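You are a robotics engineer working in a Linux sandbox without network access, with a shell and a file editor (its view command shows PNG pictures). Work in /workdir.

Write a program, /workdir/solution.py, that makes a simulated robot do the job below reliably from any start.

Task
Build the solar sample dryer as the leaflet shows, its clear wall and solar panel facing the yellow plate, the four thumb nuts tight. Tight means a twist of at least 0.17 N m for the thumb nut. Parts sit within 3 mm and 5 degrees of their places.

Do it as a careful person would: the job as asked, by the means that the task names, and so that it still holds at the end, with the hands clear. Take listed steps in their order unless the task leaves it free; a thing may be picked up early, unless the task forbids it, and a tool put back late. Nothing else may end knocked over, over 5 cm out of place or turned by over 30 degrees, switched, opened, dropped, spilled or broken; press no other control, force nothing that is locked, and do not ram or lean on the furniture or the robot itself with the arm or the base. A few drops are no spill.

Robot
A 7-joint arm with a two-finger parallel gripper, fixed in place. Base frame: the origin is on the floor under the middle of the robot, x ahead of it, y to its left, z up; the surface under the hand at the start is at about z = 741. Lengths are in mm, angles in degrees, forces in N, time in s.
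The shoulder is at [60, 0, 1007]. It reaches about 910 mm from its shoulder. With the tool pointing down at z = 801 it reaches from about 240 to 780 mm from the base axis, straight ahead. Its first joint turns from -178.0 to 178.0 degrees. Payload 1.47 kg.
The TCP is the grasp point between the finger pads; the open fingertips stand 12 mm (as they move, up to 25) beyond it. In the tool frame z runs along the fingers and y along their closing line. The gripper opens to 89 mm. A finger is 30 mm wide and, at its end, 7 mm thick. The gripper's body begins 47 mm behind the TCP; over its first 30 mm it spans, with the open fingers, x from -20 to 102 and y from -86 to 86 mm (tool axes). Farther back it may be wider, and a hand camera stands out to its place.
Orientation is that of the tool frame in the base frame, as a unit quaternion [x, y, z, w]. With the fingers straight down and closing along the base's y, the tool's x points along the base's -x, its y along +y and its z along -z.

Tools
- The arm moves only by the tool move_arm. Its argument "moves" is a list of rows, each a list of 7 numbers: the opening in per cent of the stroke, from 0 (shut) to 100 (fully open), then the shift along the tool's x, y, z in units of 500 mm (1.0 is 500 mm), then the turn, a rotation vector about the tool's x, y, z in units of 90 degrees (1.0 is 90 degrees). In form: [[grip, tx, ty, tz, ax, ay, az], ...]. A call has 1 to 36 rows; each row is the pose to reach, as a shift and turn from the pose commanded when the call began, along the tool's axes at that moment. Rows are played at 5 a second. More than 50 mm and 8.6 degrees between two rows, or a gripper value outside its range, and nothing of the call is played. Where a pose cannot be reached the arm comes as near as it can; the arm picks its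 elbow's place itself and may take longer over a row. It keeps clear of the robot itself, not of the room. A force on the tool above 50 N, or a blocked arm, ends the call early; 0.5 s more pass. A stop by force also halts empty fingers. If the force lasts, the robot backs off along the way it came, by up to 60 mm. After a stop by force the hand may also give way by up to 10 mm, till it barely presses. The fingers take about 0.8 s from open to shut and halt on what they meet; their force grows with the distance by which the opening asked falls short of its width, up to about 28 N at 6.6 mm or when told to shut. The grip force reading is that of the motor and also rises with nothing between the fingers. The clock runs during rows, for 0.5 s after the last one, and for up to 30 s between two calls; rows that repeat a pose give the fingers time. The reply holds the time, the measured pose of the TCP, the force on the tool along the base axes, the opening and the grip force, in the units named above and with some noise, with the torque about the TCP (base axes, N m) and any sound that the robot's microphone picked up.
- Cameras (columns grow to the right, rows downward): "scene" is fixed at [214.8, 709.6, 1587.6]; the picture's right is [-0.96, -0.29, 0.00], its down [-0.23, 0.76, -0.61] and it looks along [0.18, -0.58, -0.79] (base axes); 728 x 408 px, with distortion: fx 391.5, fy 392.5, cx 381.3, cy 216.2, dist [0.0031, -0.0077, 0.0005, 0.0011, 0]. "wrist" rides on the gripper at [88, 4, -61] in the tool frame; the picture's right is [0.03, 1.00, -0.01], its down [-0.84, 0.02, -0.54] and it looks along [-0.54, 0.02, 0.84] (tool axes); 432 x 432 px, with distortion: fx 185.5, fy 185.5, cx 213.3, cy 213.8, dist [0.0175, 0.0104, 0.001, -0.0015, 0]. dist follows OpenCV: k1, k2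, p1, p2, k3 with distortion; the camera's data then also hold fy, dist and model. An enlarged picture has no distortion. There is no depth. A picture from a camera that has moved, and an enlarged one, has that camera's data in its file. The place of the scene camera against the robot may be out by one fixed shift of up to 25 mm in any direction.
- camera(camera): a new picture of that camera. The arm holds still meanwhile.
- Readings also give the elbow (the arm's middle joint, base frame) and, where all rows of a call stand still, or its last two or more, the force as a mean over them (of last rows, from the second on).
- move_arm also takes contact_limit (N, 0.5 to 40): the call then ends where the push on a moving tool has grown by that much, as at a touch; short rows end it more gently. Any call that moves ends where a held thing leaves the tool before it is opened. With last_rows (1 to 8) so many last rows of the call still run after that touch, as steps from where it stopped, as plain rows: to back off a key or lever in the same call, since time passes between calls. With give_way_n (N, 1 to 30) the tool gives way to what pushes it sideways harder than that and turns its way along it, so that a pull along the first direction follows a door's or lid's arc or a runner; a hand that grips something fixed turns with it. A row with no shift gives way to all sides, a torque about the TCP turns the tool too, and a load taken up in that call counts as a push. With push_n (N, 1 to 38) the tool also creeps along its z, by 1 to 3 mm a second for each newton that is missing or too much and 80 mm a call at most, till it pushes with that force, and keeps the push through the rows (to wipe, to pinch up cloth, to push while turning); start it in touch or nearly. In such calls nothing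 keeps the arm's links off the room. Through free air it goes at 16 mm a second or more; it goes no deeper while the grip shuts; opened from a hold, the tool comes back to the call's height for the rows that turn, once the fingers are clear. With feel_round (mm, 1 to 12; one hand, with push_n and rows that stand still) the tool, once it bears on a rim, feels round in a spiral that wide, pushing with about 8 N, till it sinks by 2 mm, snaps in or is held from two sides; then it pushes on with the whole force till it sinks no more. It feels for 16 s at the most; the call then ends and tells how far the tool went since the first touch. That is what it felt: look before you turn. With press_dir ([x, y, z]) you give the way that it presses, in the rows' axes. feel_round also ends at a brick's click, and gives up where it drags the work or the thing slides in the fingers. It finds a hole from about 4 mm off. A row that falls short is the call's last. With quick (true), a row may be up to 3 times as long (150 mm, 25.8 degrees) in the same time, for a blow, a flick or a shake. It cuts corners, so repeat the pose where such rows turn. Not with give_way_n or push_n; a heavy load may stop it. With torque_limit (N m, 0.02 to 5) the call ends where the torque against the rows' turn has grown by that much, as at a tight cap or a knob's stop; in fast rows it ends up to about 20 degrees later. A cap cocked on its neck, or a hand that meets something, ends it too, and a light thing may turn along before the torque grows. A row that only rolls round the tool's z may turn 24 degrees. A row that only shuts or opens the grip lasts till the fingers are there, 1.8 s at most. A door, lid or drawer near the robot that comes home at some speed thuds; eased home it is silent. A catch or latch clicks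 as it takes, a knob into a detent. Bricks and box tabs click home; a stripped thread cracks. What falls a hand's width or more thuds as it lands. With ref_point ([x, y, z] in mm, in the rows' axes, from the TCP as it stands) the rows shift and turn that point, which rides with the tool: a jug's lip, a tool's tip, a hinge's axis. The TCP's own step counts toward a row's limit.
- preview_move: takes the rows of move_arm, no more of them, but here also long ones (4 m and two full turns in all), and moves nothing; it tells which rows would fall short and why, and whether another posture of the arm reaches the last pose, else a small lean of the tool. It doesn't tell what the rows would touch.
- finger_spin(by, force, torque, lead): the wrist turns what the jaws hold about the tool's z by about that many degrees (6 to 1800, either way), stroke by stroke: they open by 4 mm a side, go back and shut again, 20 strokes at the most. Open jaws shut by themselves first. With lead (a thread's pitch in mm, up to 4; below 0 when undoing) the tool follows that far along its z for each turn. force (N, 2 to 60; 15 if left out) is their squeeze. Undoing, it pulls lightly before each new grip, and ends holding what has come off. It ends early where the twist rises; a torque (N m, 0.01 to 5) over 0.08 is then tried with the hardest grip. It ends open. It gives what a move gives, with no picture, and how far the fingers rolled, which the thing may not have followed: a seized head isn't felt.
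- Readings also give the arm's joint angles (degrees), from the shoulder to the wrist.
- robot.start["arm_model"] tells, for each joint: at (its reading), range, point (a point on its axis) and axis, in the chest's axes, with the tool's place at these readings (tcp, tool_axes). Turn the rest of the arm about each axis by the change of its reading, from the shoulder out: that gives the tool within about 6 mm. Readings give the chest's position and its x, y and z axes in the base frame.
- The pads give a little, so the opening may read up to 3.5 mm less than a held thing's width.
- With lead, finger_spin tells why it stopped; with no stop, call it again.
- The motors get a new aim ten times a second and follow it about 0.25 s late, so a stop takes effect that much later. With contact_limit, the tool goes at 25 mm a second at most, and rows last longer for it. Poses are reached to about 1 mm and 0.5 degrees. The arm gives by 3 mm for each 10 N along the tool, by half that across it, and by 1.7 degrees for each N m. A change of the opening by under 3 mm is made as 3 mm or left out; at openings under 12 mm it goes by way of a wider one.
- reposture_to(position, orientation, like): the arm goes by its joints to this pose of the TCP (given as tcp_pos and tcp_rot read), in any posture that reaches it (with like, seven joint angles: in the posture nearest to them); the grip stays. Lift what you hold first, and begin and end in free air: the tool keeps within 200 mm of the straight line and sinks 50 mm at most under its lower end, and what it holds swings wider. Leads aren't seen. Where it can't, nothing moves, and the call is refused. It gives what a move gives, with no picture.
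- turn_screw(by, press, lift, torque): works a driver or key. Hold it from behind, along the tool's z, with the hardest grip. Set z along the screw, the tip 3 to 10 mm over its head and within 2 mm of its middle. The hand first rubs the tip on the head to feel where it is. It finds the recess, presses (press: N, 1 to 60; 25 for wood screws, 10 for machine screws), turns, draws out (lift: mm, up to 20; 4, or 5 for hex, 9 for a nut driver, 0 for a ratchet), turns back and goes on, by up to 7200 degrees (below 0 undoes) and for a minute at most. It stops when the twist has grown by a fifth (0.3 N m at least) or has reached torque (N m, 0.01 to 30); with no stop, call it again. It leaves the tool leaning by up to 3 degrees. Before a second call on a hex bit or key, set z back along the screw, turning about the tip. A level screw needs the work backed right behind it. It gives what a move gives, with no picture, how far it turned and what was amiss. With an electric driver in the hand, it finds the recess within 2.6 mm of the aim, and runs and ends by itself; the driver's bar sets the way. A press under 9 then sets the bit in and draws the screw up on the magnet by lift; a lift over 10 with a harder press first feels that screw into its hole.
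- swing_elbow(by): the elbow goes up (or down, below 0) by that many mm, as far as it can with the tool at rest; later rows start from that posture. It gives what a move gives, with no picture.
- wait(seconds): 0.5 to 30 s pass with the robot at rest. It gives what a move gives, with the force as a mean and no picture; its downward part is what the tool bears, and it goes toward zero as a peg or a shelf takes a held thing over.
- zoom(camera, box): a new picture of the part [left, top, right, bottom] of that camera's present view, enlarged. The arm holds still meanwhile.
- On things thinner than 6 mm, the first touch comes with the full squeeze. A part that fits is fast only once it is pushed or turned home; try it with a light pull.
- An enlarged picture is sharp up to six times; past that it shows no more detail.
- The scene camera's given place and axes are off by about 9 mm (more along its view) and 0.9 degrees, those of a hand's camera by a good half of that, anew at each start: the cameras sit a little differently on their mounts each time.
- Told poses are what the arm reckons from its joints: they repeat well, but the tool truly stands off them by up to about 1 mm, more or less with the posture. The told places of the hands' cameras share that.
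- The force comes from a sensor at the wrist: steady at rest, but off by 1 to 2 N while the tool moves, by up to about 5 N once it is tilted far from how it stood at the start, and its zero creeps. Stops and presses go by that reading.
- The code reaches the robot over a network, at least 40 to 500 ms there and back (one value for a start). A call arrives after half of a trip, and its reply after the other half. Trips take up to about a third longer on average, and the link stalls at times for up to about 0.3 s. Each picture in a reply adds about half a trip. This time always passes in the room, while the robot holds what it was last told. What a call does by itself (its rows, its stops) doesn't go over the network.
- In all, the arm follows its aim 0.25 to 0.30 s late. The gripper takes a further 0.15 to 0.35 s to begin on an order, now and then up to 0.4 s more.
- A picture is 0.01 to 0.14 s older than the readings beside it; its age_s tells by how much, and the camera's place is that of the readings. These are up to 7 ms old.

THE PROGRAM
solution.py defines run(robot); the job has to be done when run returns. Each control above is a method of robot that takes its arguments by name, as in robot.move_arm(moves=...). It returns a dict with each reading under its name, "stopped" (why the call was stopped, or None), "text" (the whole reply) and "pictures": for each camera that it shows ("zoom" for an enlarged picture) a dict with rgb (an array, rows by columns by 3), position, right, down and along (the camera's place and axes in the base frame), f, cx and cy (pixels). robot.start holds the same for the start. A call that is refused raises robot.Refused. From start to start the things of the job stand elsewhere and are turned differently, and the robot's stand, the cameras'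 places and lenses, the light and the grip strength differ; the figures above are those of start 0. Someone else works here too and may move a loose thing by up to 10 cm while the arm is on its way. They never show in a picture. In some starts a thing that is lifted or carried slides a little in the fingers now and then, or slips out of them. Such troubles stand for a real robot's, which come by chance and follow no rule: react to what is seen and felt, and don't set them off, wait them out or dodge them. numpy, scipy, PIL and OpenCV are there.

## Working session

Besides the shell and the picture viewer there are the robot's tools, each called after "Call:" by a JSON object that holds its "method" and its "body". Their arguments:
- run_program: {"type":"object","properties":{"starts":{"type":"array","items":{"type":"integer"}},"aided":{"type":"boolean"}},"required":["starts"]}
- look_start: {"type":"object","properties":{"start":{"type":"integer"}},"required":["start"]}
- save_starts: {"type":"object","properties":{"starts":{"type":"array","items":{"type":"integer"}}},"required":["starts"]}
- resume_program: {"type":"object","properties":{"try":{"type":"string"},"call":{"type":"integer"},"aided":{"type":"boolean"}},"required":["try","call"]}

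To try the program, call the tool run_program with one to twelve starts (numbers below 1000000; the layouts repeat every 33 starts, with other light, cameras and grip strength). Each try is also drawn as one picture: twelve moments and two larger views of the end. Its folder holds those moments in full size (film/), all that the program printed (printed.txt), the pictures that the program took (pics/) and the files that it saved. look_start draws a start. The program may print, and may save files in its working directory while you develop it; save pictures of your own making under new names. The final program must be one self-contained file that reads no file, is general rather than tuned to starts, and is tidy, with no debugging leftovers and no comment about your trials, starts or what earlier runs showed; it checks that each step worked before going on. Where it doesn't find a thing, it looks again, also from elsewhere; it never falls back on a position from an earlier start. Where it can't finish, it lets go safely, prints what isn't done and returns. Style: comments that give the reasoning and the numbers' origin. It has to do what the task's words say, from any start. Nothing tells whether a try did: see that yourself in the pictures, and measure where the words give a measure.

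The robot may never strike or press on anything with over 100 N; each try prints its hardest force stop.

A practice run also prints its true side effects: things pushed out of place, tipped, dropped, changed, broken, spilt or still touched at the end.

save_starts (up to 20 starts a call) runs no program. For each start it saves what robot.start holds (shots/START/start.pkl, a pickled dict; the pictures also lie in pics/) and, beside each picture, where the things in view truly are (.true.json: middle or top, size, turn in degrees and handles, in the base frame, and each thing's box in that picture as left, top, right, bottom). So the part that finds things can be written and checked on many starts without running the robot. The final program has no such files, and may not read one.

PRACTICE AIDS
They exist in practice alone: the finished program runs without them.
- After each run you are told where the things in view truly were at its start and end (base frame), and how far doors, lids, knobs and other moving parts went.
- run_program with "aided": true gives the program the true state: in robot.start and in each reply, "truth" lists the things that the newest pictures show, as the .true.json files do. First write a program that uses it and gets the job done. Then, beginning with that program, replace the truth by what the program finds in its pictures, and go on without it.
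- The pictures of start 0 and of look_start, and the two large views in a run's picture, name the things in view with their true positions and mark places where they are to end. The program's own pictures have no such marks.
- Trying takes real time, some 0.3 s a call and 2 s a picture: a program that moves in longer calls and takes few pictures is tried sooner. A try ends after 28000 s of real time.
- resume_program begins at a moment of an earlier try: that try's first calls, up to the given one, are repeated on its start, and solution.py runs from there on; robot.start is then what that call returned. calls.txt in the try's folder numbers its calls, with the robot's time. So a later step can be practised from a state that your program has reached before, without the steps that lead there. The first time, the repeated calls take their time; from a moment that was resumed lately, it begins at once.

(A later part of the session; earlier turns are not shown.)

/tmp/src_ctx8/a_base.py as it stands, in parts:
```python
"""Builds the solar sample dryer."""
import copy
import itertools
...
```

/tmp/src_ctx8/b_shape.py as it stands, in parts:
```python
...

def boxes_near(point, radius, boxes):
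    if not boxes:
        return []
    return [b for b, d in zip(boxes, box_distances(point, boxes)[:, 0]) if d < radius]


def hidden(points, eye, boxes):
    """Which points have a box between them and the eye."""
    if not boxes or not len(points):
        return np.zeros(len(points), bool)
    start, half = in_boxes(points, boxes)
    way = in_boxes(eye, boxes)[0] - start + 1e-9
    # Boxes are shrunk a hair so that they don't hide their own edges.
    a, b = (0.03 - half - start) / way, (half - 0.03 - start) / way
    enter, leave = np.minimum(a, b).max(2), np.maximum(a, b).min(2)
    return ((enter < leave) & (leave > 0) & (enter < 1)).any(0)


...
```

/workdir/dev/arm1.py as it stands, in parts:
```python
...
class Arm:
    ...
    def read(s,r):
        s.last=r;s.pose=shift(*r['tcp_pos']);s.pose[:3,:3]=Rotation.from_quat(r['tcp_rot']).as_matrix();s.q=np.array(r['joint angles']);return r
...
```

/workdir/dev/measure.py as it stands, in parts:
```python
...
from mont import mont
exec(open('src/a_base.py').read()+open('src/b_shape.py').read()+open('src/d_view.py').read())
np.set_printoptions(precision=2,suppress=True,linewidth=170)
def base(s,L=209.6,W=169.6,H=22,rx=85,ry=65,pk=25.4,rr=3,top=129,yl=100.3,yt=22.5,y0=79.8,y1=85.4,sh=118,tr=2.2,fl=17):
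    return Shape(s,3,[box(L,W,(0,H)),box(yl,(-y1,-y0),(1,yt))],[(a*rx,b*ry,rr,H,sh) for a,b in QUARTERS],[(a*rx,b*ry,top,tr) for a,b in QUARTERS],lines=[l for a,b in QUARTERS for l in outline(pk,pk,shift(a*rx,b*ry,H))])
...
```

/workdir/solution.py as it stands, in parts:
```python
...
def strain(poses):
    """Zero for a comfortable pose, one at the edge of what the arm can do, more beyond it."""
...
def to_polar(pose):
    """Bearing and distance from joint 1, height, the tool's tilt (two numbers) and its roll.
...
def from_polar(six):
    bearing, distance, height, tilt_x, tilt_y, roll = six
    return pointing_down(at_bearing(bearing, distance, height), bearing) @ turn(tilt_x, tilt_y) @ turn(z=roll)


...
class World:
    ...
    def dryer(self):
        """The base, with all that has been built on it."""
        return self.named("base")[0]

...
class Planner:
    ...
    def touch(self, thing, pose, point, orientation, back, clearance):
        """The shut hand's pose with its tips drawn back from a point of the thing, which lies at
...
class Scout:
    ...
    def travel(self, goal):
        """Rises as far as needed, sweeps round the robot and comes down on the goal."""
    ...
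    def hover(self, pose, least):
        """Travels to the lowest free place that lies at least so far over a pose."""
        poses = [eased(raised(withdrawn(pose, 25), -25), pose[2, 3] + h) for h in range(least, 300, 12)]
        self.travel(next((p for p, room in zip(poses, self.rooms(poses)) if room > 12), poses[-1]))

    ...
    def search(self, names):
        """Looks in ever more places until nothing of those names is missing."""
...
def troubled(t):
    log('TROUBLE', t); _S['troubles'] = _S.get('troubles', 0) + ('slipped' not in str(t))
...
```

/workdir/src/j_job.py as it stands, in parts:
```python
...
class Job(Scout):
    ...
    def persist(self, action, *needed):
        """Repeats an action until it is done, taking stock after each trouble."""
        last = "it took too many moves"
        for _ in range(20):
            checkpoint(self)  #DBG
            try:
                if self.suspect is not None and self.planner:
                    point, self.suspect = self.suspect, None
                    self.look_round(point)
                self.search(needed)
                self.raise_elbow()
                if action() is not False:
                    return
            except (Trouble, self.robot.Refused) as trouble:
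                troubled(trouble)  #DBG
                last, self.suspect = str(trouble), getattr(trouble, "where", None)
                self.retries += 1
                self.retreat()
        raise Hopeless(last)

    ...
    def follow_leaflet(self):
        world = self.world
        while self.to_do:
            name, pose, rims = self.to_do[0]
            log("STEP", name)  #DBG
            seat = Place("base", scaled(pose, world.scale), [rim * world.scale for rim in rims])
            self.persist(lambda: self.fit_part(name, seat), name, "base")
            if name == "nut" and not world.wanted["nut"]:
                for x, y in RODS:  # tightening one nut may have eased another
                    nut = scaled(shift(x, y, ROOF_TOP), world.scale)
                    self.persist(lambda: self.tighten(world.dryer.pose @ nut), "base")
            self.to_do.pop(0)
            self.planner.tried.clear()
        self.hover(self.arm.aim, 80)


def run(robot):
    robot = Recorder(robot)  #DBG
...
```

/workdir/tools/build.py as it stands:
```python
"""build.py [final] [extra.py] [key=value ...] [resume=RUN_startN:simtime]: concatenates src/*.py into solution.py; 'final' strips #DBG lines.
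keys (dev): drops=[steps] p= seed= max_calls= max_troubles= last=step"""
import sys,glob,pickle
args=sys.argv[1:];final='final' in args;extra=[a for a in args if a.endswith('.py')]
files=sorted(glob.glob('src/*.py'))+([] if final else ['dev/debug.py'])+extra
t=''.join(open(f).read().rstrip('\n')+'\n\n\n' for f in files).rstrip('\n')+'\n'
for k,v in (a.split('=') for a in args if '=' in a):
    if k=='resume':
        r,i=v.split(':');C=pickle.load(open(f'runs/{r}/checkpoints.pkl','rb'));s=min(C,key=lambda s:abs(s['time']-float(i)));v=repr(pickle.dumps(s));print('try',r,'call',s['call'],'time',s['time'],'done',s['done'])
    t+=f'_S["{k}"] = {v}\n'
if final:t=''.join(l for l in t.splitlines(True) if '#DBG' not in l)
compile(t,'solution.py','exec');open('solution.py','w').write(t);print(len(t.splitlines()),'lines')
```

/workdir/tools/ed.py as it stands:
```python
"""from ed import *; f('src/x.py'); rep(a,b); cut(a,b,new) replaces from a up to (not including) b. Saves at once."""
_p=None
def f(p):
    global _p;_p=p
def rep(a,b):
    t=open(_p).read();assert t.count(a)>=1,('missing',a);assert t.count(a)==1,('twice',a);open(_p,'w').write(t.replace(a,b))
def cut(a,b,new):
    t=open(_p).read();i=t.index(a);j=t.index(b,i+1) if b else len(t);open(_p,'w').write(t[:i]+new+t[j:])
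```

View /workdir/v/c9_louv.png

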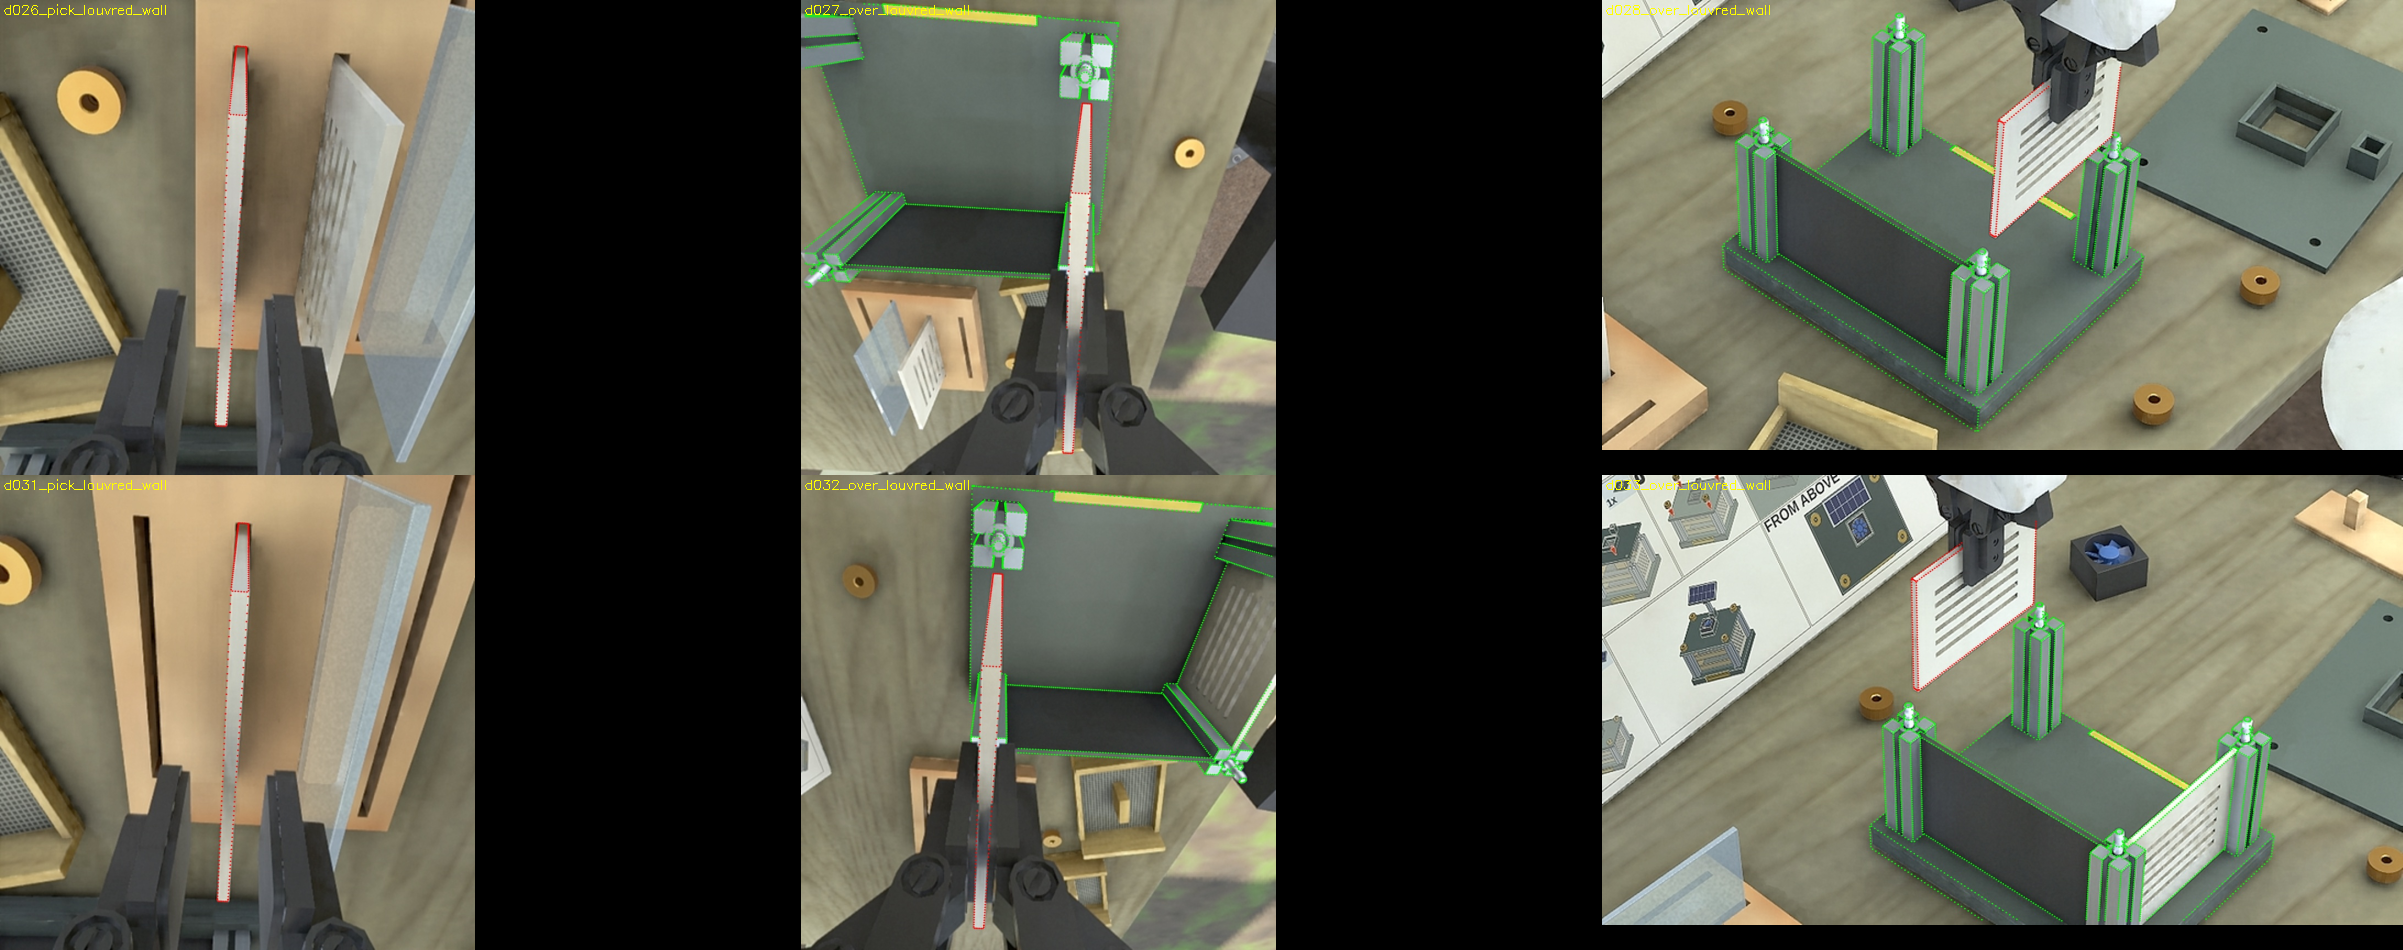

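```bash
cd /workdir && PYTHONPATH=tools python - <<'EOF'
from ed import *
f('src/j_job.py')
rep('''        self.hover(self.arm.aim, 80)
''','''        self.hover(self.arm.aim, 80)
        # Upright, and a hand's length over the panel, the hand is well clear.
        self.travel(from_polar([to_polar(self.arm.aim)[0], 440, world.bench + 400, 0, 0, 0]))
''')
rep('''                troubled(trouble)  #DBG
''','''                troubled(trouble)  #DBG
                print(f"Trying again, as {trouble}.")
''')
EOF
python tools/build.py final && python - <<'EOF'
import ast,builtins,re
src=open('solution.py').read();t=ast.parse(src)
# names used but never bound, and top-level or method names never used
bound=set(dir(builtins));used=set()
for n in ast.walk(t):
    if isinstance(n,(ast.FunctionDef,ast.ClassDef)):bound.add(n.name)
    elif isinstance(n,ast.arg):bound.add(n.arg)
    elif isinstance(n,ast.alias):bound.add(n.asname or n.name)
    elif isinstance(n,ast.ExceptHandler) and n.name:bound.add(n.name)
    elif isinstance(n,ast.Name):(used if isinstance(n.ctx,ast.Load) else bound).add(n.id)
print('unbound',used-bound)
print('once only',[w for w in sorted(bound-set(dir(builtins))) if len(re.findall(r'\b'+w+r'\b',src))<2])
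print([l for l in src.splitlines() if re.search(r'DBG|_S\[|log\(|pickle|open\(|truth|\brun \d|start \d|trial',l)])
exec(src)
print('park strain',[float(strain(from_polar([b,440,h+400,0,0,0]))) for b in(-40,60) for h in (731,751)])
EOF
awk 'length>110' solution.py | wc -l
```

```text
2358 lines
unbound set()
once only ['boxes_near']
['        return np.log(self.rgb.astype(np.float32) + 40)', '        layers = (125 * (self.tones.mean(2) - np.log(40)),']
park strain [0.0, 0.0, 0.0, 0.0]
0
```

```bash
cd /workdir && PYTHONPATH=tools python - <<'EOF'
from ed import *
f('src/b_shape.py')
cut('def boxes_near','def hidden','')
f('src/a_base.py')
rep('''"""Builds the solar sample dryer."""
''','''"""Builds the solar sample dryer in the order of its leaflet.

Every thing on the bench has a model of boxes and cylinders, and is found by laying that model's
edges on those of the pictures. Both cameras are first calibrated on the dryer's base. Each part
is then measured before it is gripped, again in the fingers and once more in its seat, and is
lowered by touch. After a slip or any other surprise the program takes stock and plans afresh.
"""
''')
EOF
python tools/build.py final && cp solution.py bak/final_v1.py && python -c "import solution; print(solution.run)"; rm -rf __pycache__; tail -16 solution.py
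```

```text
2358 lines
<function run at 0x7fc99fa9ade0>
            self.planner.tried.clear()
        self.hover(self.arm.aim, 80)
        # Upright, and a hand's length over the panel, the hand is well clear.
        self.travel(from_polar([to_polar(self.arm.aim)[0], 440, world.bench + 400, 0, 0, 0]))


def run(robot):
    job = Job(robot)
    try:
        job.build()
        print("The dryer is built and its four nuts are tight.")
    except (Hopeless, Trouble, robot.Refused) as reason:
        left = ", ".join(name for name, _, _ in job.to_do) or "clearing the hand"
        print(f"Stopped, as {reason}. Not done: {left}.")
        with suppress(robot.Refused):
            job.retreat()
```

Call:
{"method": "run_program", "body": {"starts": [20,21,22,23,24,25,26,27,28,29,30,31], "aided": false}}

```text
start 20: the program ran to its end; ended at 1649 s after 566 calls; force stops 0; side effects: none; picture: runs/033_start20/film.png
truly, at the start (base frame, mm): dryer base middle [443.0, 52.0, 796.0], turned 86.0 degrees; grooved post middle [660.0, -125.0, 779.0], turned 3.0 degrees; grooved post middle [557.0, -434.0, 779.0], turned -140.0 degrees; grooved post middle [534.0, -93.0, 779.0], turned -95.0 degrees; grooved post middle [575.0, -68.0, 779.0], turned -11.0 degrees; louvred wall middle [467.0, 290.0, 780.0], turned -82.0 degrees; louvred wall middle [502.0, 292.0, 780.0], turned -82.0 degrees; clear wall middle [572.0, 305.0, 780.0], turned -82.0 degrees; black wall middle [537.0, 300.0, 780.0], turned -82.0 degrees; drying screen middle [342.0, 241.0, 751.0], turned -157.0 degrees; drying screen middle [355.0, 446.0, 751.0], turned -51.0 degrees; dryer roof middle [394.0, -181.0, 746.0], turned -3.0 degrees; dryer fan middle [796.0, -243.0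, 747.0], turned 174.0 degrees; square mast middle [504.0, -381.0, 775.0], turned -82.0 degrees; solar panel middle [698.0, -213.0, 755.0], turned 115.0 degrees; thumb nut middle [320.0, -31.0, 740.0], turned 52.0 degrees
truly, at the end (base frame, mm): dryer base middle [443.0, 53.0, 796.0], turned 86.0 degrees; grooved post middle [500.0, -35.0, 796.0], turned -3.0 degrees; grooved post middle [512.0, 131.0, 796.0], turned -95.0 degrees; grooved post middle [385.0, 140.0, 796.0], turned -96.0 degrees; grooved post middle [373.0, -26.0, 796.0], turned -2.0 degrees; louvred wall middle [448.0, 136.0, 798.0], turned 176.0 degrees; black wall middle [379.0, 57.0, 798.0], turned -94.0 degrees; dryer roof middle [442.0, 53.0, 855.0], turned 86.0 degrees; dryer fan middle [443.0, 52.0, 862.0], turned 176.0 degrees; square mast middle [384.0, 57.0, 885.0], turned -4.0 degrees; solar panel middle [385.0, 57.0, 927.0], turned 86.0 degrees; thumb nut middle [373.0, -26.0, 855.0], turned -72.0 degrees; thumb nut middle [385.0, 140.0, 855.0], turned 87.0 degrees; thumb nut middle [512.0, 131.0, 855.0], turned -167.0 degrees; thumb nut middle [500.0, -35.0, 855.0], turned -17.0 degrees
The dryer is built and its four nuts are tight.

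start 21: the program ran to its end; ended at 1719 s after 607 calls; force stops 0; side effects: none; picture: runs/033_start21/film.png
truly, at the start (base frame, mm): dryer base middle [482.0, 180.0, 798.0], turned -160.0 degrees; grooved post middle [679.0, 95.0, 781.0], turned 114.0 degrees; grooved post middle [856.0, 52.0, 781.0], turned -44.0 degrees; grooved post middle [614.0, 302.0, 781.0], turned -89.0 degrees; grooved post middle [619.0, 242.0, 781.0], turned -78.0 degrees; louvred wall middle [456.0, 373.0, 782.0], turned -60.0 degrees; louvred wall middle [486.0, 390.0, 782.0], turned -60.0 degrees; clear wall middle [517.0, 408.0, 782.0], turned -60.0 degrees; black wall middle [547.0, 426.0, 782.0], turned -60.0 degrees; drying screen middle [327.0, 344.0, 753.0], turned -75.0 degrees; drying screen middle [190.0, 543.0, 753.0], turned -136.0 degrees; dryer roof middle [597.0, -120.0, 747.0], turned 130.0 degrees; dryer fan middle [638.0, -325.0, 748.0], turned -103.0 degrees; square mast middle [746.0, -234.0, 777.0], turned -60.0 degrees; solar panel middle [770.0, -95.0, 757.0], turned -63.0 degrees; thumb nut middle [248.0, 282.0, 742.0], turned -168.0 degrees
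truly, at the end (base frame, mm): dryer base middle [482.0, 180.0, 798.0], turned -159.0 degrees; grooved post middle [582.0, 151.0, 798.0], turned 113.0 degrees; grooved post middle [427.0, 92.0, 798.0], turned -71.0 degrees; black wall middle [506.0, 121.0, 799.0], turned -159.0 degrees; drying screen middle [482.0, 180.0, 812.0], turned -159.0 degrees; dryer roof middle [483.0, 180.0, 857.0], turned -159.0 degrees; dryer fan middle [484.0, 180.0, 863.0], turned -69.0 degrees; square mast middle [504.0, 125.0, 886.0], turned 21.0 degrees; solar panel middle [504.0, 126.0, 927.0], turned -159.0 degrees; thumb nut middle [537.0, 269.0, 857.0], turned -94.0 degrees; thumb nut middle [582.0, 151.0, 857.0], turned -157.0 degrees; thumb nut middle [427.0, 92.0, 857.0], turned 5.0 degrees; thumb nut middle [382.0, 210.0, 857.0], turned 36.0 degrees
Trying again, as the fingers met something.
The dryer is built and its four nuts are tight.

start 22: the program ran to its end; ended at 1509 s after 568 calls; force stops 0; side effects: none; picture: runs/033_start22/film.png
truly, at the start (base frame, mm): dryer base middle [484.0, -56.0, 809.0], turned -72.0 degrees; grooved post middle [528.0, -344.0, 793.0], turned 61.0 degrees; grooved post middle [575.0, -262.0, 793.0], turned 21.0 degrees; grooved post middle [600.0, -317.0, 793.0], turned -9.0 degrees; grooved post middle [605.0, -165.0, 793.0], turned -174.0 degrees; louvred wall middle [527.0, 178.0, 793.0], turned -92.0 degrees; louvred wall middle [562.0, 177.0, 793.0], turned -92.0 degrees; clear wall middle [597.0, 176.0, 793.0], turned -92.0 degrees; black wall middle [632.0, 175.0, 793.0], turned -92.0 degrees; drying screen middle [382.0, 160.0, 765.0], turned -166.0 degrees; drying screen middle [450.0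, 395.0, 765.0], turned 54.0 degrees; dryer roof middle [398.0, -308.0, 759.0], turned -103.0 degrees; dryer fan middle [522.0, -566.0, 760.0], turned -145.0 degrees; square mast middle [475.0, -478.0, 789.0], turned -85.0 degrees; solar panel middle [348.0, -484.0, 768.0], turned -150.0 degrees; thumb nut middle [646.0, -41.0, 753.0], turned -99.0 degrees
truly, at the end (base frame, mm): dryer base middle [483.0, -56.0, 809.0], turned -72.0 degrees; grooved post middle [397.0, 3.0, 809.0], turned 109.0 degrees; grooved post middle [517.0, 43.0, 809.0], turned 111.0 degrees; grooved post middle [449.0, -153.0, 809.0], turned 18.0 degrees; louvred wall middle [457.0, 23.0, 811.0], turned -162.0 degrees; dryer roof middle [484.0, -56.0, 868.0], turned -71.0 degrees; dryer fan middle [484.0, -55.0, 875.0], turned -72.0 degrees; square mast middle [539.0, -38.0, 897.0], turned 19.0 degrees; solar panel middle [538.0, -38.0, 938.0], turned -71.0 degrees; thumb nut middle [569.0, -114.0, 868.0], turned 124.0 degrees; thumb nut middle [397.0, 3.0, 868.0], turned -58.0 degrees; thumb nut middle [449.0, -154.0, 868.0], turned 17.0 degrees; thumb nut middle [517.0, 43.0, 868.0], turned -126.0 degrees
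The dryer is built and its four nuts are tight.

start 23: the program ran to its end; ended at 1778 s after 592 calls; force stops 0; side effects: none; picture: runs/033_start23/film.png
truly, at the start (base frame, mm): dryer base middle [481.0, 166.0, 796.0], turned -111.0 degrees; grooved post middle [336.0, -29.0, 779.0], turned -66.0 degrees; grooved post middle [652.0, 114.0, 779.0], turned 116.0 degrees; grooved post middle [613.0, 9.0, 779.0], turned 92.0 degrees; grooved post middle [790.0, -8.0, 779.0], turned 94.0 degrees; louvred wall middle [474.0, 421.0, 780.0], turned -79.0 degrees; louvred wall middle [506.0, 428.0, 780.0], turned -79.0 degrees; clear wall middle [541.0, 435.0, 780.0], turned -79.0 degrees; black wall middle [575.0, 442.0, 780.0], turned -79.0 degrees; drying screen middle [338.0, 333.0, 752.0], turned -82.0 degrees; drying screen middle [448.0, 612.0, 752.0], turned -157.0 degrees; dryer roof middle [466.0, -114.0, 746.0], turned 128.0 degrees; dryer fan middle [778.0, -165.0, 747.0], turned 53.0 degrees; square mast middle [549.0, -247.0, 775.0], turned -79.0 degrees; solar panel middle [601.0, -316.0, 755.0], turned -171.0 degrees; thumb nut middle [593.0, 337.0, 740.0], turned -91.0 degrees
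truly, at the end (base frame, mm): dryer base middle [480.0, 166.0, 796.0], turned -111.0 degrees; grooved post middle [450.0, 266.0, 796.0], turned -21.0 degrees; grooved post middle [569.0, 221.0, 796.0], turned 72.0 degrees; grooved post middle [391.0, 110.0, 796.0], turned 70.0 degrees; louvred wall middle [510.0, 243.0, 798.0], turned 159.0 degrees; clear wall middle [421.0, 188.0, 798.0], turned -111.0 degrees; drying screen middle [481.0, 165.0, 773.0], turned -111.0 degrees; drying screen middle [480.0, 166.0, 810.0], turned -111.0 degrees; dryer roof middle [480.0, 166.0, 855.0], turned -111.0 degrees; dryer fan middle [481.0, 165.0, 862.0], turned 69.0 degrees; square mast middle [535.0, 145.0, 885.0], turned -111.0 degrees; solar panel middle [534.0, 146.0, 926.0], turned -111.0 degrees; thumb nut middle [569.0, 221.0, 855.0], turned -162.0 degrees; thumb nut middle [450.0, 266.0, 855.0], turned -56.0 degrees; thumb nut middle [511.0, 65.0, 855.0], turned 93.0 degrees; thumb nut middle [391.0, 110.0, 855.0], turned 94.0 degrees
The dryer is built and its four nuts are tight.

start 24: the program ran to its end; ended at 2120 s after 740 calls; force stops 0; side effects: none; picture: runs/033_start24/film.png
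truly, at the start (base frame, mm): dryer base middle [497.0, 359.0, 794.0], turned -69.0 degrees; grooved post middle [662.0, 382.0, 778.0], turned -160.0 degrees; grooved post middle [406.0, 264.0, 778.0], turned -49.0 degrees; grooved post middle [530.0, 205.0, 778.0], turned -101.0 degrees; grooved post middle [754.0, 182.0, 778.0], turned 170.0 degrees; louvred wall middle [358.0, 551.0, 778.0], turned -49.0 degrees; louvred wall middle [383.0, 573.0, 778.0], turned -49.0 degrees; clear wall middle [409.0, 596.0, 778.0], turned -49.0 degrees; black wall middle [435.0, 619.0, 778.0], turned -49.0 degrees; drying screen middle [230.0, 503.0, 750.0], turned 42.0 degrees; drying screen middle [190.0, 694.0, 750.0], turned 8.0 degrees; dryer roof middle [645.0, 97.0, 745.0], turned -56.0 degrees; dryer fan middle [763.0, -63.0, 746.0], turned 22.0 degrees; square mast middle [759.0, 11.0, 774.0], turned -49.0 degrees; solar panel middle [871.0, 168.0, 754.0], turned -163.0 degrees; thumb nut middle [614.0, 427.0, 739.0], turned 12.0 degrees
truly, at the end (base frame, mm): dryer base middle [497.0, 359.0, 794.0], turned -69.0 degrees; grooved post middle [583.0, 305.0, 794.0], turned -161.0 degrees; grooved post middle [467.0, 261.0, 794.0], turned -160.0 degrees; louvred wall middle [525.0, 284.0, 795.0], turned -159.0 degrees; drying screen middle [497.0, 359.0, 808.0], turned 111.0 degrees; dryer roof middle [495.0, 360.0, 852.0], turned -69.0 degrees; dryer fan middle [496.0, 360.0, 859.0], turned 21.0 degrees; square mast middle [549.0, 380.0, 881.0], turned -69.0 degrees; solar panel middle [548.0, 379.0, 921.0], turned -69.0 degrees; thumb nut middle [584.0, 305.0, 852.0], turned 19.0 degrees; thumb nut middle [467.0, 261.0, 852.0], turned 130.0 degrees; thumb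 nut middle [410.0, 413.0, 852.0], turned 45.0 degrees
Trying again, as the fingers did not shut squarely on the roof.
Trying again, as the fingers met something.
Trying again, as the fingers met something.
Trying again, as the fingers met something.
Trying again, as the fingers met something.
Trying again, as the fingers met something.
Trying again, as the fingers met something.
Trying again, as the fingers met something.
The dryer is built and its four nuts are tight.

start 25: the program ran to its end; ended at 1678 s after 578 calls; force stops 0; side effects: none; picture: runs/033_start25/film.png
truly, at the start (base frame, mm): dryer base middle [394.0, 362.0, 803.0], turned -30.0 degrees; grooved post middle [264.0, 411.0, 787.0], turned 43.0 degrees; grooved post middle [683.0, 366.0, 787.0], turned -165.0 degrees; grooved post middle [761.0, 320.0, 787.0], turned -172.0 degrees; grooved post middle [590.0, 315.0, 787.0], turned 83.0 degrees; louvred wall middle [214.0, 531.0, 787.0], turned -37.0 degrees; louvred wall middle [235.0, 558.0, 787.0], turned -37.0 degrees; clear wall middle [276.0, 612.0, 787.0], turned 143.0 degrees; black wall middle [255.0, 585.0, 787.0], turned 143.0 degrees; drying screen middle [162.0, 376.0, 760.0], turned -38.0 degrees; drying screen middle [73.0, 699.0, 760.0], turned -135.0 degrees; dryer roof middle [533.0, 172.0, 754.0], turned -42.0 degrees; dryer fan middle [854.0, 215.0, 755.0], turned 152.0 degrees; square mast middle [715.0, 82.0, 783.0], turned -37.0 degrees; solar panel middle [636.0, 74.0, 763.0], turned -133.0 degrees; thumb nut middle [353.0, 239.0, 749.0], turned 32.0 degrees
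truly, at the end (base frame, mm): dryer base middle [393.0, 361.0, 803.0], turned -30.0 degrees; grooved post middle [293.0, 348.0, 803.0], turned -120.0 degrees; grooved post middle [432.0, 268.0, 803.0], turned -120.0 degrees; grooved post middle [494.0, 375.0, 803.0], turned 148.0 degrees; louvred wall middle [463.0, 321.0, 804.0], turned -119.0 degrees; clear wall middle [362.0, 307.0, 804.0], turned -30.0 degrees; drying screen middle [394.0, 361.0, 781.0], turned 150.0 degrees; drying screen middle [393.0, 362.0, 817.0], turned 150.0 degrees; dryer roof middle [394.0, 362.0, 860.0], turned -30.0 degrees; dryer fan middle [394.0, 362.0, 867.0], turned -30.0 degrees; square mast middle [422.0, 411.0, 889.0], turned 60.0 degrees; solar panel middle [421.0, 410.0, 929.0], turned -30.0 degrees; thumb nut middle [354.0, 455.0, 860.0], turned 141.0 degrees; thumb nut middle [293.0, 348.0, 860.0], turned 40.0 degrees; thumb nut middle [432.0, 268.0, 860.0], turned -161.0 degrees; thumb nut middle [494.0, 375.0, 860.0], turned -142.0 degrees
The dryer is built and its four nuts are tight.

start 26: the program ran to its end; ended at 1937 s after 581 calls; force stops 0; side effects: none; picture: runs/033_start26/film.png
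truly, at the start (base frame, mm): dryer base middle [432.0, 253.0, 810.0], turned -38.0 degrees; grooved post middle [641.0, 78.0, 794.0], turned 38.0 degrees; grooved post middle [502.0, 423.0, 794.0], turned -109.0 degrees; grooved post middle [677.0, 304.0, 794.0], turned -150.0 degrees; grooved post middle [748.0, 82.0, 794.0], turned 138.0 degrees; louvred wall middle [292.0, 472.0, 795.0], turned -44.0 degrees; louvred wall middle [316.0, 496.0, 795.0], turned -44.0 degrees; clear wall middle [339.0, 521.0, 795.0], turned -44.0 degrees; black wall middle [363.0, 545.0, 795.0], turned -44.0 degrees; drying screen middle [256.0, 374.0, 767.0], turned -68.0 degrees; drying screen middle [2.0, 578.0, 767.0], turned -79.0 degrees; dryer roof middle [559.0, 10.0, 762.0], turned -44.0 degrees; dryer fan middle [688.0, -50.0, 763.0], turned -47.0 degrees; square mast middle [748.0, -13.0, 790.0], turned -36.0 degrees; solar panel middle [782.0, -74.0, 771.0], turned 34.0 degrees; thumb nut middle [298.0, 191.0, 756.0], turned -75.0 degrees
truly, at the end (base frame, mm): dryer base middle [431.0, 253.0, 810.0], turned -38.0 degrees; grooved post middle [330.0, 254.0, 810.0], turned 52.0 degrees; grooved post middle [532.0, 252.0, 810.0], turned -130.0 degrees; grooved post middle [457.0, 155.0, 810.0], turned 142.0 degrees; louvred wall middle [495.0, 204.0, 812.0], turned -127.0 degrees; clear wall middle [394.0, 205.0, 812.0], turned 142.0 degrees; drying screen middle [431.0, 253.0, 788.0], turned 142.0 degrees; drying screen middle [431.0, 254.0, 824.0], turned 142.0 degrees; dryer roof middle [431.0, 254.0, 867.0], turned -38.0 degrees; dryer fan middle [431.0, 254.0, 874.0], turned -38.0 degrees; square mast middle [465.0, 298.0, 896.0], turned 52.0 degrees;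 solar panel middle [465.0, 297.0, 936.0], turned -37.0 degrees; thumb nut middle [405.0, 351.0, 867.0], turned 80.0 degrees; thumb nut middle [330.0, 254.0, 867.0], turned -22.0 degrees; thumb nut middle [457.0, 155.0, 867.0], turned 139.0 degrees; thumb nut middle [532.0, 252.0, 867.0], turned 32.0 degrees
The dryer is built and its four nuts are tight.

start 27: the program ran to its end; ended at 1487 s after 580 calls; force stops 0; side effects: none; picture: runs/033_start27/film.png
truly, at the start (base frame, mm): dryer base middle [561.0, -5.0, 802.0], turned 175.0 degrees; grooved post middle [313.0, -91.0, 785.0], turned -61.0 degrees; grooved post middle [493.0, -262.0, 785.0], turned -7.0 degrees; grooved post middle [598.0, -302.0, 785.0], turned -145.0 degrees; grooved post middle [518.0, -161.0, 785.0], turned -91.0 degrees; louvred wall middle [525.0, 176.0, 786.0], turned -95.0 degrees; louvred wall middle [560.0, 173.0, 786.0], turned -95.0 degrees; clear wall middle [595.0, 170.0, 786.0], turned -95.0 degrees; black wall middle [629.0, 167.0, 786.0], turned -95.0 degrees; drying screen middle [369.0, 180.0, 757.0], turned 86.0 degrees; drying screen middle [490.0, 412.0, 757.0], turned 86.0 degrees; dryer roof middle [384.0, -368.0, 751.0], turned 176.0 degrees; dryer fan middle [349.0, -223.0, 752.0], turned -167.0 degrees; square mast middle [415.0, -488.0, 781.0], turned -95.0 degrees; solar panel middle [554.0, -555.0, 761.0], turned 20.0 degrees; thumb nut middle [472.0, 252.0, 746.0], turned -133.0 degrees
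truly, at the end (base frame, mm): dryer base middle [561.0, -5.0, 802.0], turned 175.0 degrees; grooved post middle [484.0, 65.0, 802.0], turned -5.0 degrees; grooved post middle [637.0, -76.0, 802.0], turned -93.0 degrees; grooved post middle [473.0, -61.0, 802.0], turned -98.0 degrees; louvred wall middle [479.0, 2.0, 803.0], turned -95.0 degrees; black wall middle [554.0, -69.0, 803.0], turned 175.0 degrees; drying screen middle [561.0, -5.0, 816.0], turned -5.0 degrees; dryer roof middle [561.0, -5.0, 860.0], turned 174.0 degrees; dryer fan middle [561.0, -6.0, 867.0], turned -96.0 degrees; square mast middle [555.0, -64.0, 890.0], turned -6.0 degrees; solar panel middle [555.0, -63.0, 931.0], turned 174.0 degrees; thumb nut middle [484.0, 65.0, 860.0], turned 86.0 degrees; thumb nut middle [649.0, 50.0, 860.0], turned -95.0 degrees; thumb nut middle [473.0, -61.0, 860.0], turned 123.0 degrees; thumb nut middle [637.0, -76.0, 860.0], turned 13.0 degrees; leaflet middle [793.0, -141.0, 868.0], turned -93.0 degrees
The dryer is built and its four nuts are tight.

start 28: the program ran to its end; ended at 1568 s after 606 calls; force stops 0; side effects: none; picture: runs/033_start28/film.png
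truly, at the start (base frame, mm): dryer base middle [399.0, 370.0, 810.0], turned -40.0 degrees; grooved post middle [374.0, 200.0, 793.0], turned 40.0 degrees; grooved post middle [774.0, 265.0, 793.0], turned -36.0 degrees; grooved post middle [577.0, 341.0, 793.0], turned 107.0 degrees; grooved post middle [316.0, 287.0, 793.0], turned 71.0 degrees; louvred wall middle [240.0, 588.0, 794.0], turned -49.0 degrees; louvred wall middle [266.0, 611.0, 794.0], turned -49.0 degrees; clear wall middle [318.0, 658.0, 794.0], turned -49.0 degrees; black wall middle [292.0, 634.0, 794.0], turned -49.0 degrees; drying screen middle [142.0, 472.0, 765.0], turned 73.0 degrees; drying screen middle [-8.0, 655.0, 765.0], turned -136.0 degrees; dryer roof middle [514.0, 134.0, 760.0], turned -52.0 degrees; dryer fan middle [545.0, 419.0, 760.0], turned 87.0 degrees; square mast middle [640.0, 48.0, 789.0], turned -49.0 degrees; solar panel middle [707.0, 228.0, 769.0], turned 118.0 degrees; thumb nut middle [203.0, 342.0, 754.0], turned -104.0 degrees
truly, at the end (base frame, mm): dryer base middle [399.0, 370.0, 810.0], turned -40.0 degrees; grooved post middle [296.0, 376.0, 810.0], turned 50.0 degrees; grooved post middle [421.0, 269.0, 810.0], turned -41.0 degrees; grooved post middle [503.0, 365.0, 810.0], turned 137.0 degrees; louvred wall middle [461.0, 316.0, 811.0], turned -130.0 degrees; clear wall middle [359.0, 322.0, 811.0], turned 139.0 degrees; drying screen middle [400.0, 370.0, 787.0], turned -41.0 degrees; drying screen middle [400.0, 370.0, 824.0], turned 140.0 degrees; dryer roof middle [400.0, 370.0, 868.0], turned -41.0 degrees; dryer fan middle [400.0, 371.0, 875.0], turned 50.0 degrees; square mast middle [437.0, 414.0, 898.0], turned -40.0 degrees;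 solar panel middle [437.0, 414.0, 939.0], turned -40.0 degrees; thumb nut middle [295.0, 376.0, 868.0], turned 172.0 degrees; thumb nut middle [377.0, 472.0, 868.0], turned -86.0 degrees; thumb nut middle [421.0, 269.0, 868.0], turned 146.0 degrees; thumb nut middle [503.0, 365.0, 868.0], turned 36.0 degrees
Trying again, as the post slipped out.
The dryer is built and its four nuts are tight.

start 29: the program ran to its end; ended at 1720 s after 593 calls; force stops 0; side effects: none; picture: runs/033_start29/film.png
truly, at the start (base frame, mm): dryer base middle [504.0, 333.0, 803.0], turned -59.0 degrees; grooved post middle [330.0, 243.0, 787.0], turned -157.0 degrees; grooved post middle [444.0, 194.0, 787.0], turned 2.0 degrees; grooved post middle [568.0, 457.0, 787.0], turned 119.0 degrees; grooved post middle [682.0, 369.0, 787.0], turned 57.0 degrees; louvred wall middle [345.0, 560.0, 787.0], turned -53.0 degrees; louvred wall middle [372.0, 580.0, 787.0], turned -53.0 degrees; clear wall middle [426.0, 620.0, 787.0], turned 127.0 degrees; black wall middle [399.0, 600.0, 787.0], turned 127.0 degrees; drying screen middle [261.0, 431.0, 760.0], turned -179.0 degrees; drying screen middle [262.0, 757.0, 760.0], turned 174.0 degrees; dryer roof middle [559.0, 72.0, 754.0], turned -140.0 degrees; dryer fan middle [685.0, 288.0, 755.0], turned -135.0 degrees; square mast middle [700.0, -11.0, 783.0], turned -53.0 degrees; solar panel middle [781.0, 96.0, 763.0], turned 7.0 degrees; thumb nut middle [414.0, 131.0, 748.0], turned -19.0 degrees
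truly, at the end (base frame, mm): dryer base middle [504.0, 333.0, 803.0], turned -59.0 degrees; grooved post middle [410.0, 370.0, 803.0], turned -148.0 degrees; grooved post middle [493.0, 233.0, 803.0], turned 30.0 degrees; grooved post middle [598.0, 296.0, 803.0], turned 29.0 degrees; louvred wall middle [545.0, 265.0, 804.0], turned -149.0 degrees; clear wall middle [452.0, 302.0, 804.0], turned 121.0 degrees; drying screen middle [504.0, 333.0, 780.0], turned -59.0 degrees; drying screen middle [505.0, 333.0, 816.0], turned 121.0 degrees; dryer roof middle [503.0, 334.0, 859.0], turned -59.0 degrees; dryer fan middle [504.0, 334.0, 866.0], turned -149.0 degrees; square mast middle [552.0, 363.0, 888.0], turned 31.0 degrees; solar panel middle [551.0, 363.0, 928.0], turned -59.0 degrees; thumb nut middle [493.0, 233.0, 859.0], turned -25.0 degrees; thumb nut middle [410.0, 370.0, 859.0], turned -125.0 degrees; thumb nut middle [515.0, 433.0, 859.0], turned 66.0 degrees; thumb nut middle [598.0, 296.0, 859.0], turned -67.0 degrees
Trying again, as the mast slipped out.
The dryer is built and its four nuts are tight.

start 30: the program ran to its end; ended at 1710 s after 607 calls; force stops 0; side effects: none; picture: runs/033_start30/film.png
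truly, at the start (base frame, mm): dryer base middle [328.0, 421.0, 805.0], turned -50.0 degrees; grooved post middle [496.0, 329.0, 789.0], turned 80.0 degrees; grooved post middle [613.0, 426.0, 789.0], turned 33.0 degrees; grooved post middle [579.0, 254.0, 789.0], turned -15.0 degrees; grooved post middle [461.0, 486.0, 789.0], turned 21.0 degrees; louvred wall middle [180.0, 573.0, 790.0], turned -45.0 degrees; louvred wall middle [204.0, 596.0, 790.0], turned -45.0 degrees; clear wall middle [228.0, 620.0, 790.0], turned -45.0 degrees; black wall middle [251.0, 643.0, 790.0], turned -45.0 degrees; drying screen middle [137.0, 363.0, 763.0], turned 143.0 degrees; drying screen middle [-31.0, 629.0, 763.0], turned 117.0 degrees; dryer roof middle [448.0, 123.0, 757.0], turned -58.0 degrees; dryer fan middle [529.0, -15.0, 758.0], turned -104.0 degrees; square mast middle [612.0, 57.0, 786.0], turned -45.0 degrees; solar panel middle [710.0, 60.0, 766.0], turned -58.0 degrees; thumb nut middle [308.0, 262.0, 752.0], turned 131.0 degrees
truly, at the end (base frame, mm): dryer base middle [327.0, 421.0, 805.0], turned -50.0 degrees; grooved post middle [323.0, 520.0, 805.0], turned 40.0 degrees; grooved post middle [230.0, 443.0, 805.0], turned 39.0 degrees; grooved post middle [331.0, 322.0, 805.0], turned 40.0 degrees; louvred wall middle [277.0, 481.0, 807.0], turned -140.0 degrees; clear wall middle [281.0, 382.0, 807.0], turned -50.0 degrees; drying screen middle [329.0, 421.0, 783.0], turned 130.0 degrees; drying screen middle [328.0, 420.0, 819.0], turned 130.0 degrees; dryer roof middle [328.0, 420.0, 861.0], turned -50.0 degrees; dryer fan middle [328.0, 420.0, 868.0], turned -50.0 degrees; square mast middle [370.0, 456.0, 890.0], turned -50.0 degrees; solar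 panel middle [369.0, 455.0, 929.0], turned -50.0 degrees; thumb nut middle [323.0, 520.0, 861.0], turned 79.0 degrees; thumb nut middle [230.0, 443.0, 861.0], turned -79.0 degrees; thumb nut middle [332.0, 322.0, 861.0], turned 22.0 degrees; thumb nut middle [424.0, 399.0, 861.0], turned 48.0 degrees
Trying again, as the nut slipped out.
The dryer is built and its four nuts are tight.

start 31: the program ran to its end; ended at 1903 s after 669 calls; force stops 0; side effects: none; picture: runs/033_start31/film.png
truly, at the start (base frame, mm): dryer base middle [526.0, 408.0, 806.0], turned -56.0 degrees; grooved post middle [668.0, 157.0, 789.0], turned -180.0 degrees; grooved post middle [584.0, -116.0, 789.0], turned 122.0 degrees; grooved post middle [657.0, 212.0, 789.0], turned -60.0 degrees; grooved post middle [795.0, 91.0, 789.0], turned 19.0 degrees; louvred wall middle [338.0, 534.0, 790.0], turned -57.0 degrees; louvred wall middle [369.0, 553.0, 790.0], turned -57.0 degrees; clear wall middle [399.0, 573.0, 790.0], turned -57.0 degrees; black wall middle [429.0, 592.0, 790.0], turned -57.0 degrees; drying screen middle [305.0, 368.0, 761.0], turned 1.0 degrees; drying screen middle [150.0, 539.0, 761.0], turned -56.0 degrees; dryer roof middle [487.0, 12.0, 755.0], turned 118.0 degrees; dryer fan middle [670.0, 287.0, 756.0], turned -28.0 degrees; square mast middle [665.0, -35.0, 785.0], turned -68.0 degrees; solar panel middle [794.0, -33.0, 764.0], turned 172.0 degrees; thumb nut middle [368.0, 248.0, 749.0], turned 140.0 degrees
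truly, at the end (base frame, mm): dryer base middle [526.0, 408.0, 806.0], turned -56.0 degrees; grooved post middle [533.0, 515.0, 806.0], turned -144.0 degrees; grooved post middle [518.0, 301.0, 806.0], turned 123.0 degrees; grooved post middle [425.0, 443.0, 806.0], turned 33.0 degrees; louvred wall middle [479.0, 478.0, 808.0], turned -146.0 degrees; clear wall middle [472.0, 373.0, 808.0], turned -57.0 degrees; drying screen middle [526.0, 408.0, 783.0], turned 123.0 degrees; drying screen middle [525.0, 407.0, 821.0], turned -57.0 degrees; dryer roof middle [526.0, 408.0, 866.0], turned -56.0 degrees; dryer fan middle [526.0, 409.0, 873.0], turned -56.0 degrees; square mast middle [576.0, 441.0, 897.0], turned -56.0 degrees; solar panel middle [575.0, 441.0, 939.0], turned -57.0 degrees; thumb nut middle [533.0, 515.0, 866.0], turned 1.0 degrees; thumb nut middle [425.0, 443.0, 866.0], turned 87.0 degrees; thumb nut middle [627.0, 374.0, 866.0], turned -149.0 degrees; thumb nut middle [519.0, 302.0, 866.0], turned 133.0 degrees
The dryer is built and its four nuts are tight.
```

View /workdir/runs/033_start24/film.png

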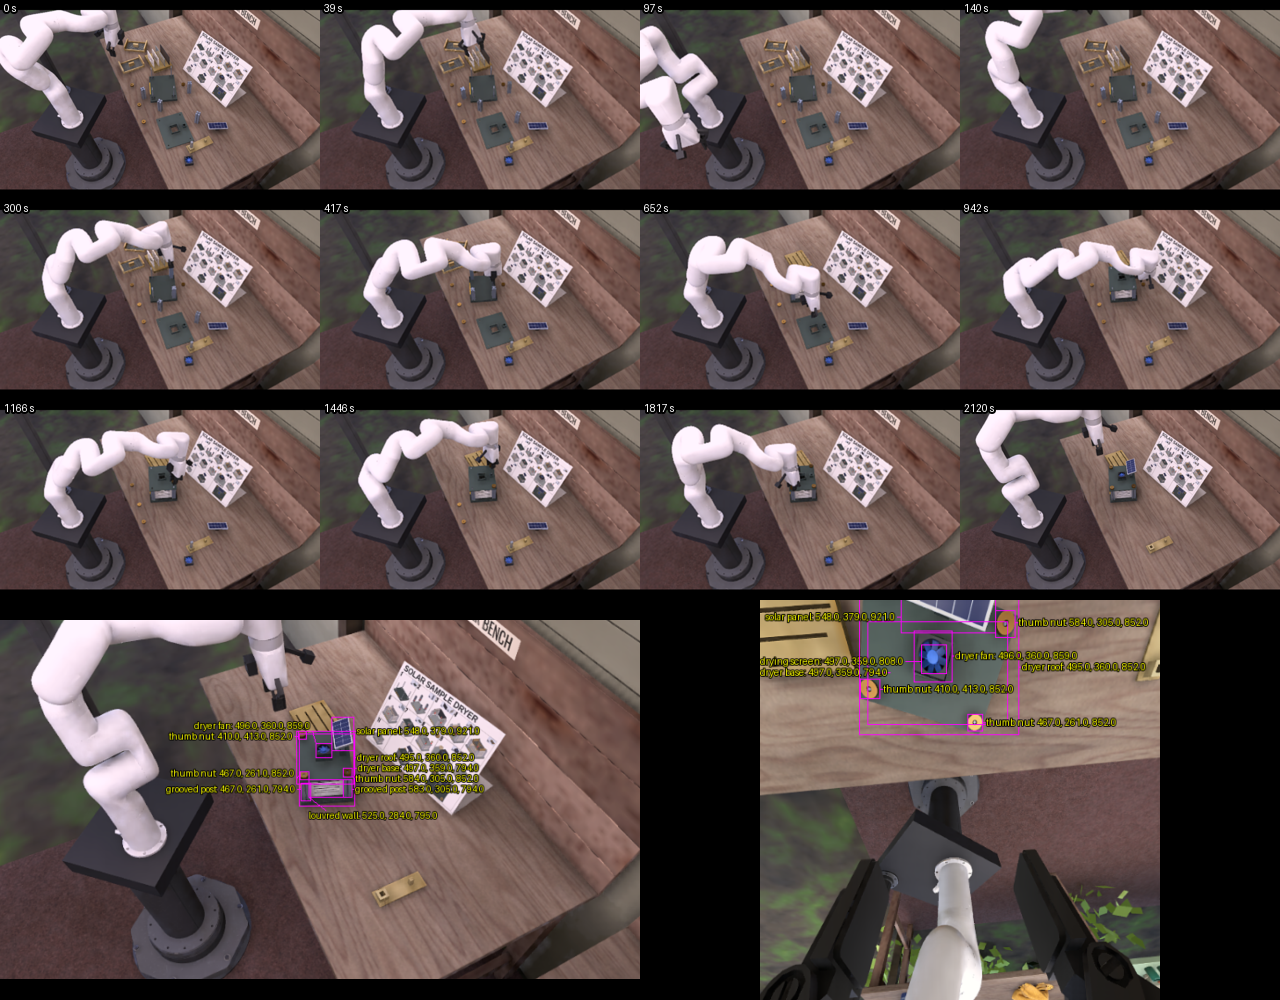

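```bash
cd /workdir; head -5 runs/033_start24/calls.txt | cut -c1-250; ls runs/033_start24 runs/033_start24/film; ls runs/033_start24/pics | wc -l; grep -n -i -E "stop|touch" runs/033_start24/calls.txt | cut -c1-200 | sed -n 1,60p
```

```text
1 4.0 s move_arm
2 4.4 s zoom
3 6.2 s reposture_to
4 8.8 s move_arm
5 9.1 s zoom
runs/033_start24:
calls.txt
film
film.png
pics
printed.txt
solution.py

runs/033_start24/film:
00_0s.png
01_39s.png
02_97s.png
03_140s.png
04_300s.png
05_417s.png
06_652s.png
07_942s.png
08_1166s.png
09_1446s.png
10_1817s.png
11_2120s.png
494
```

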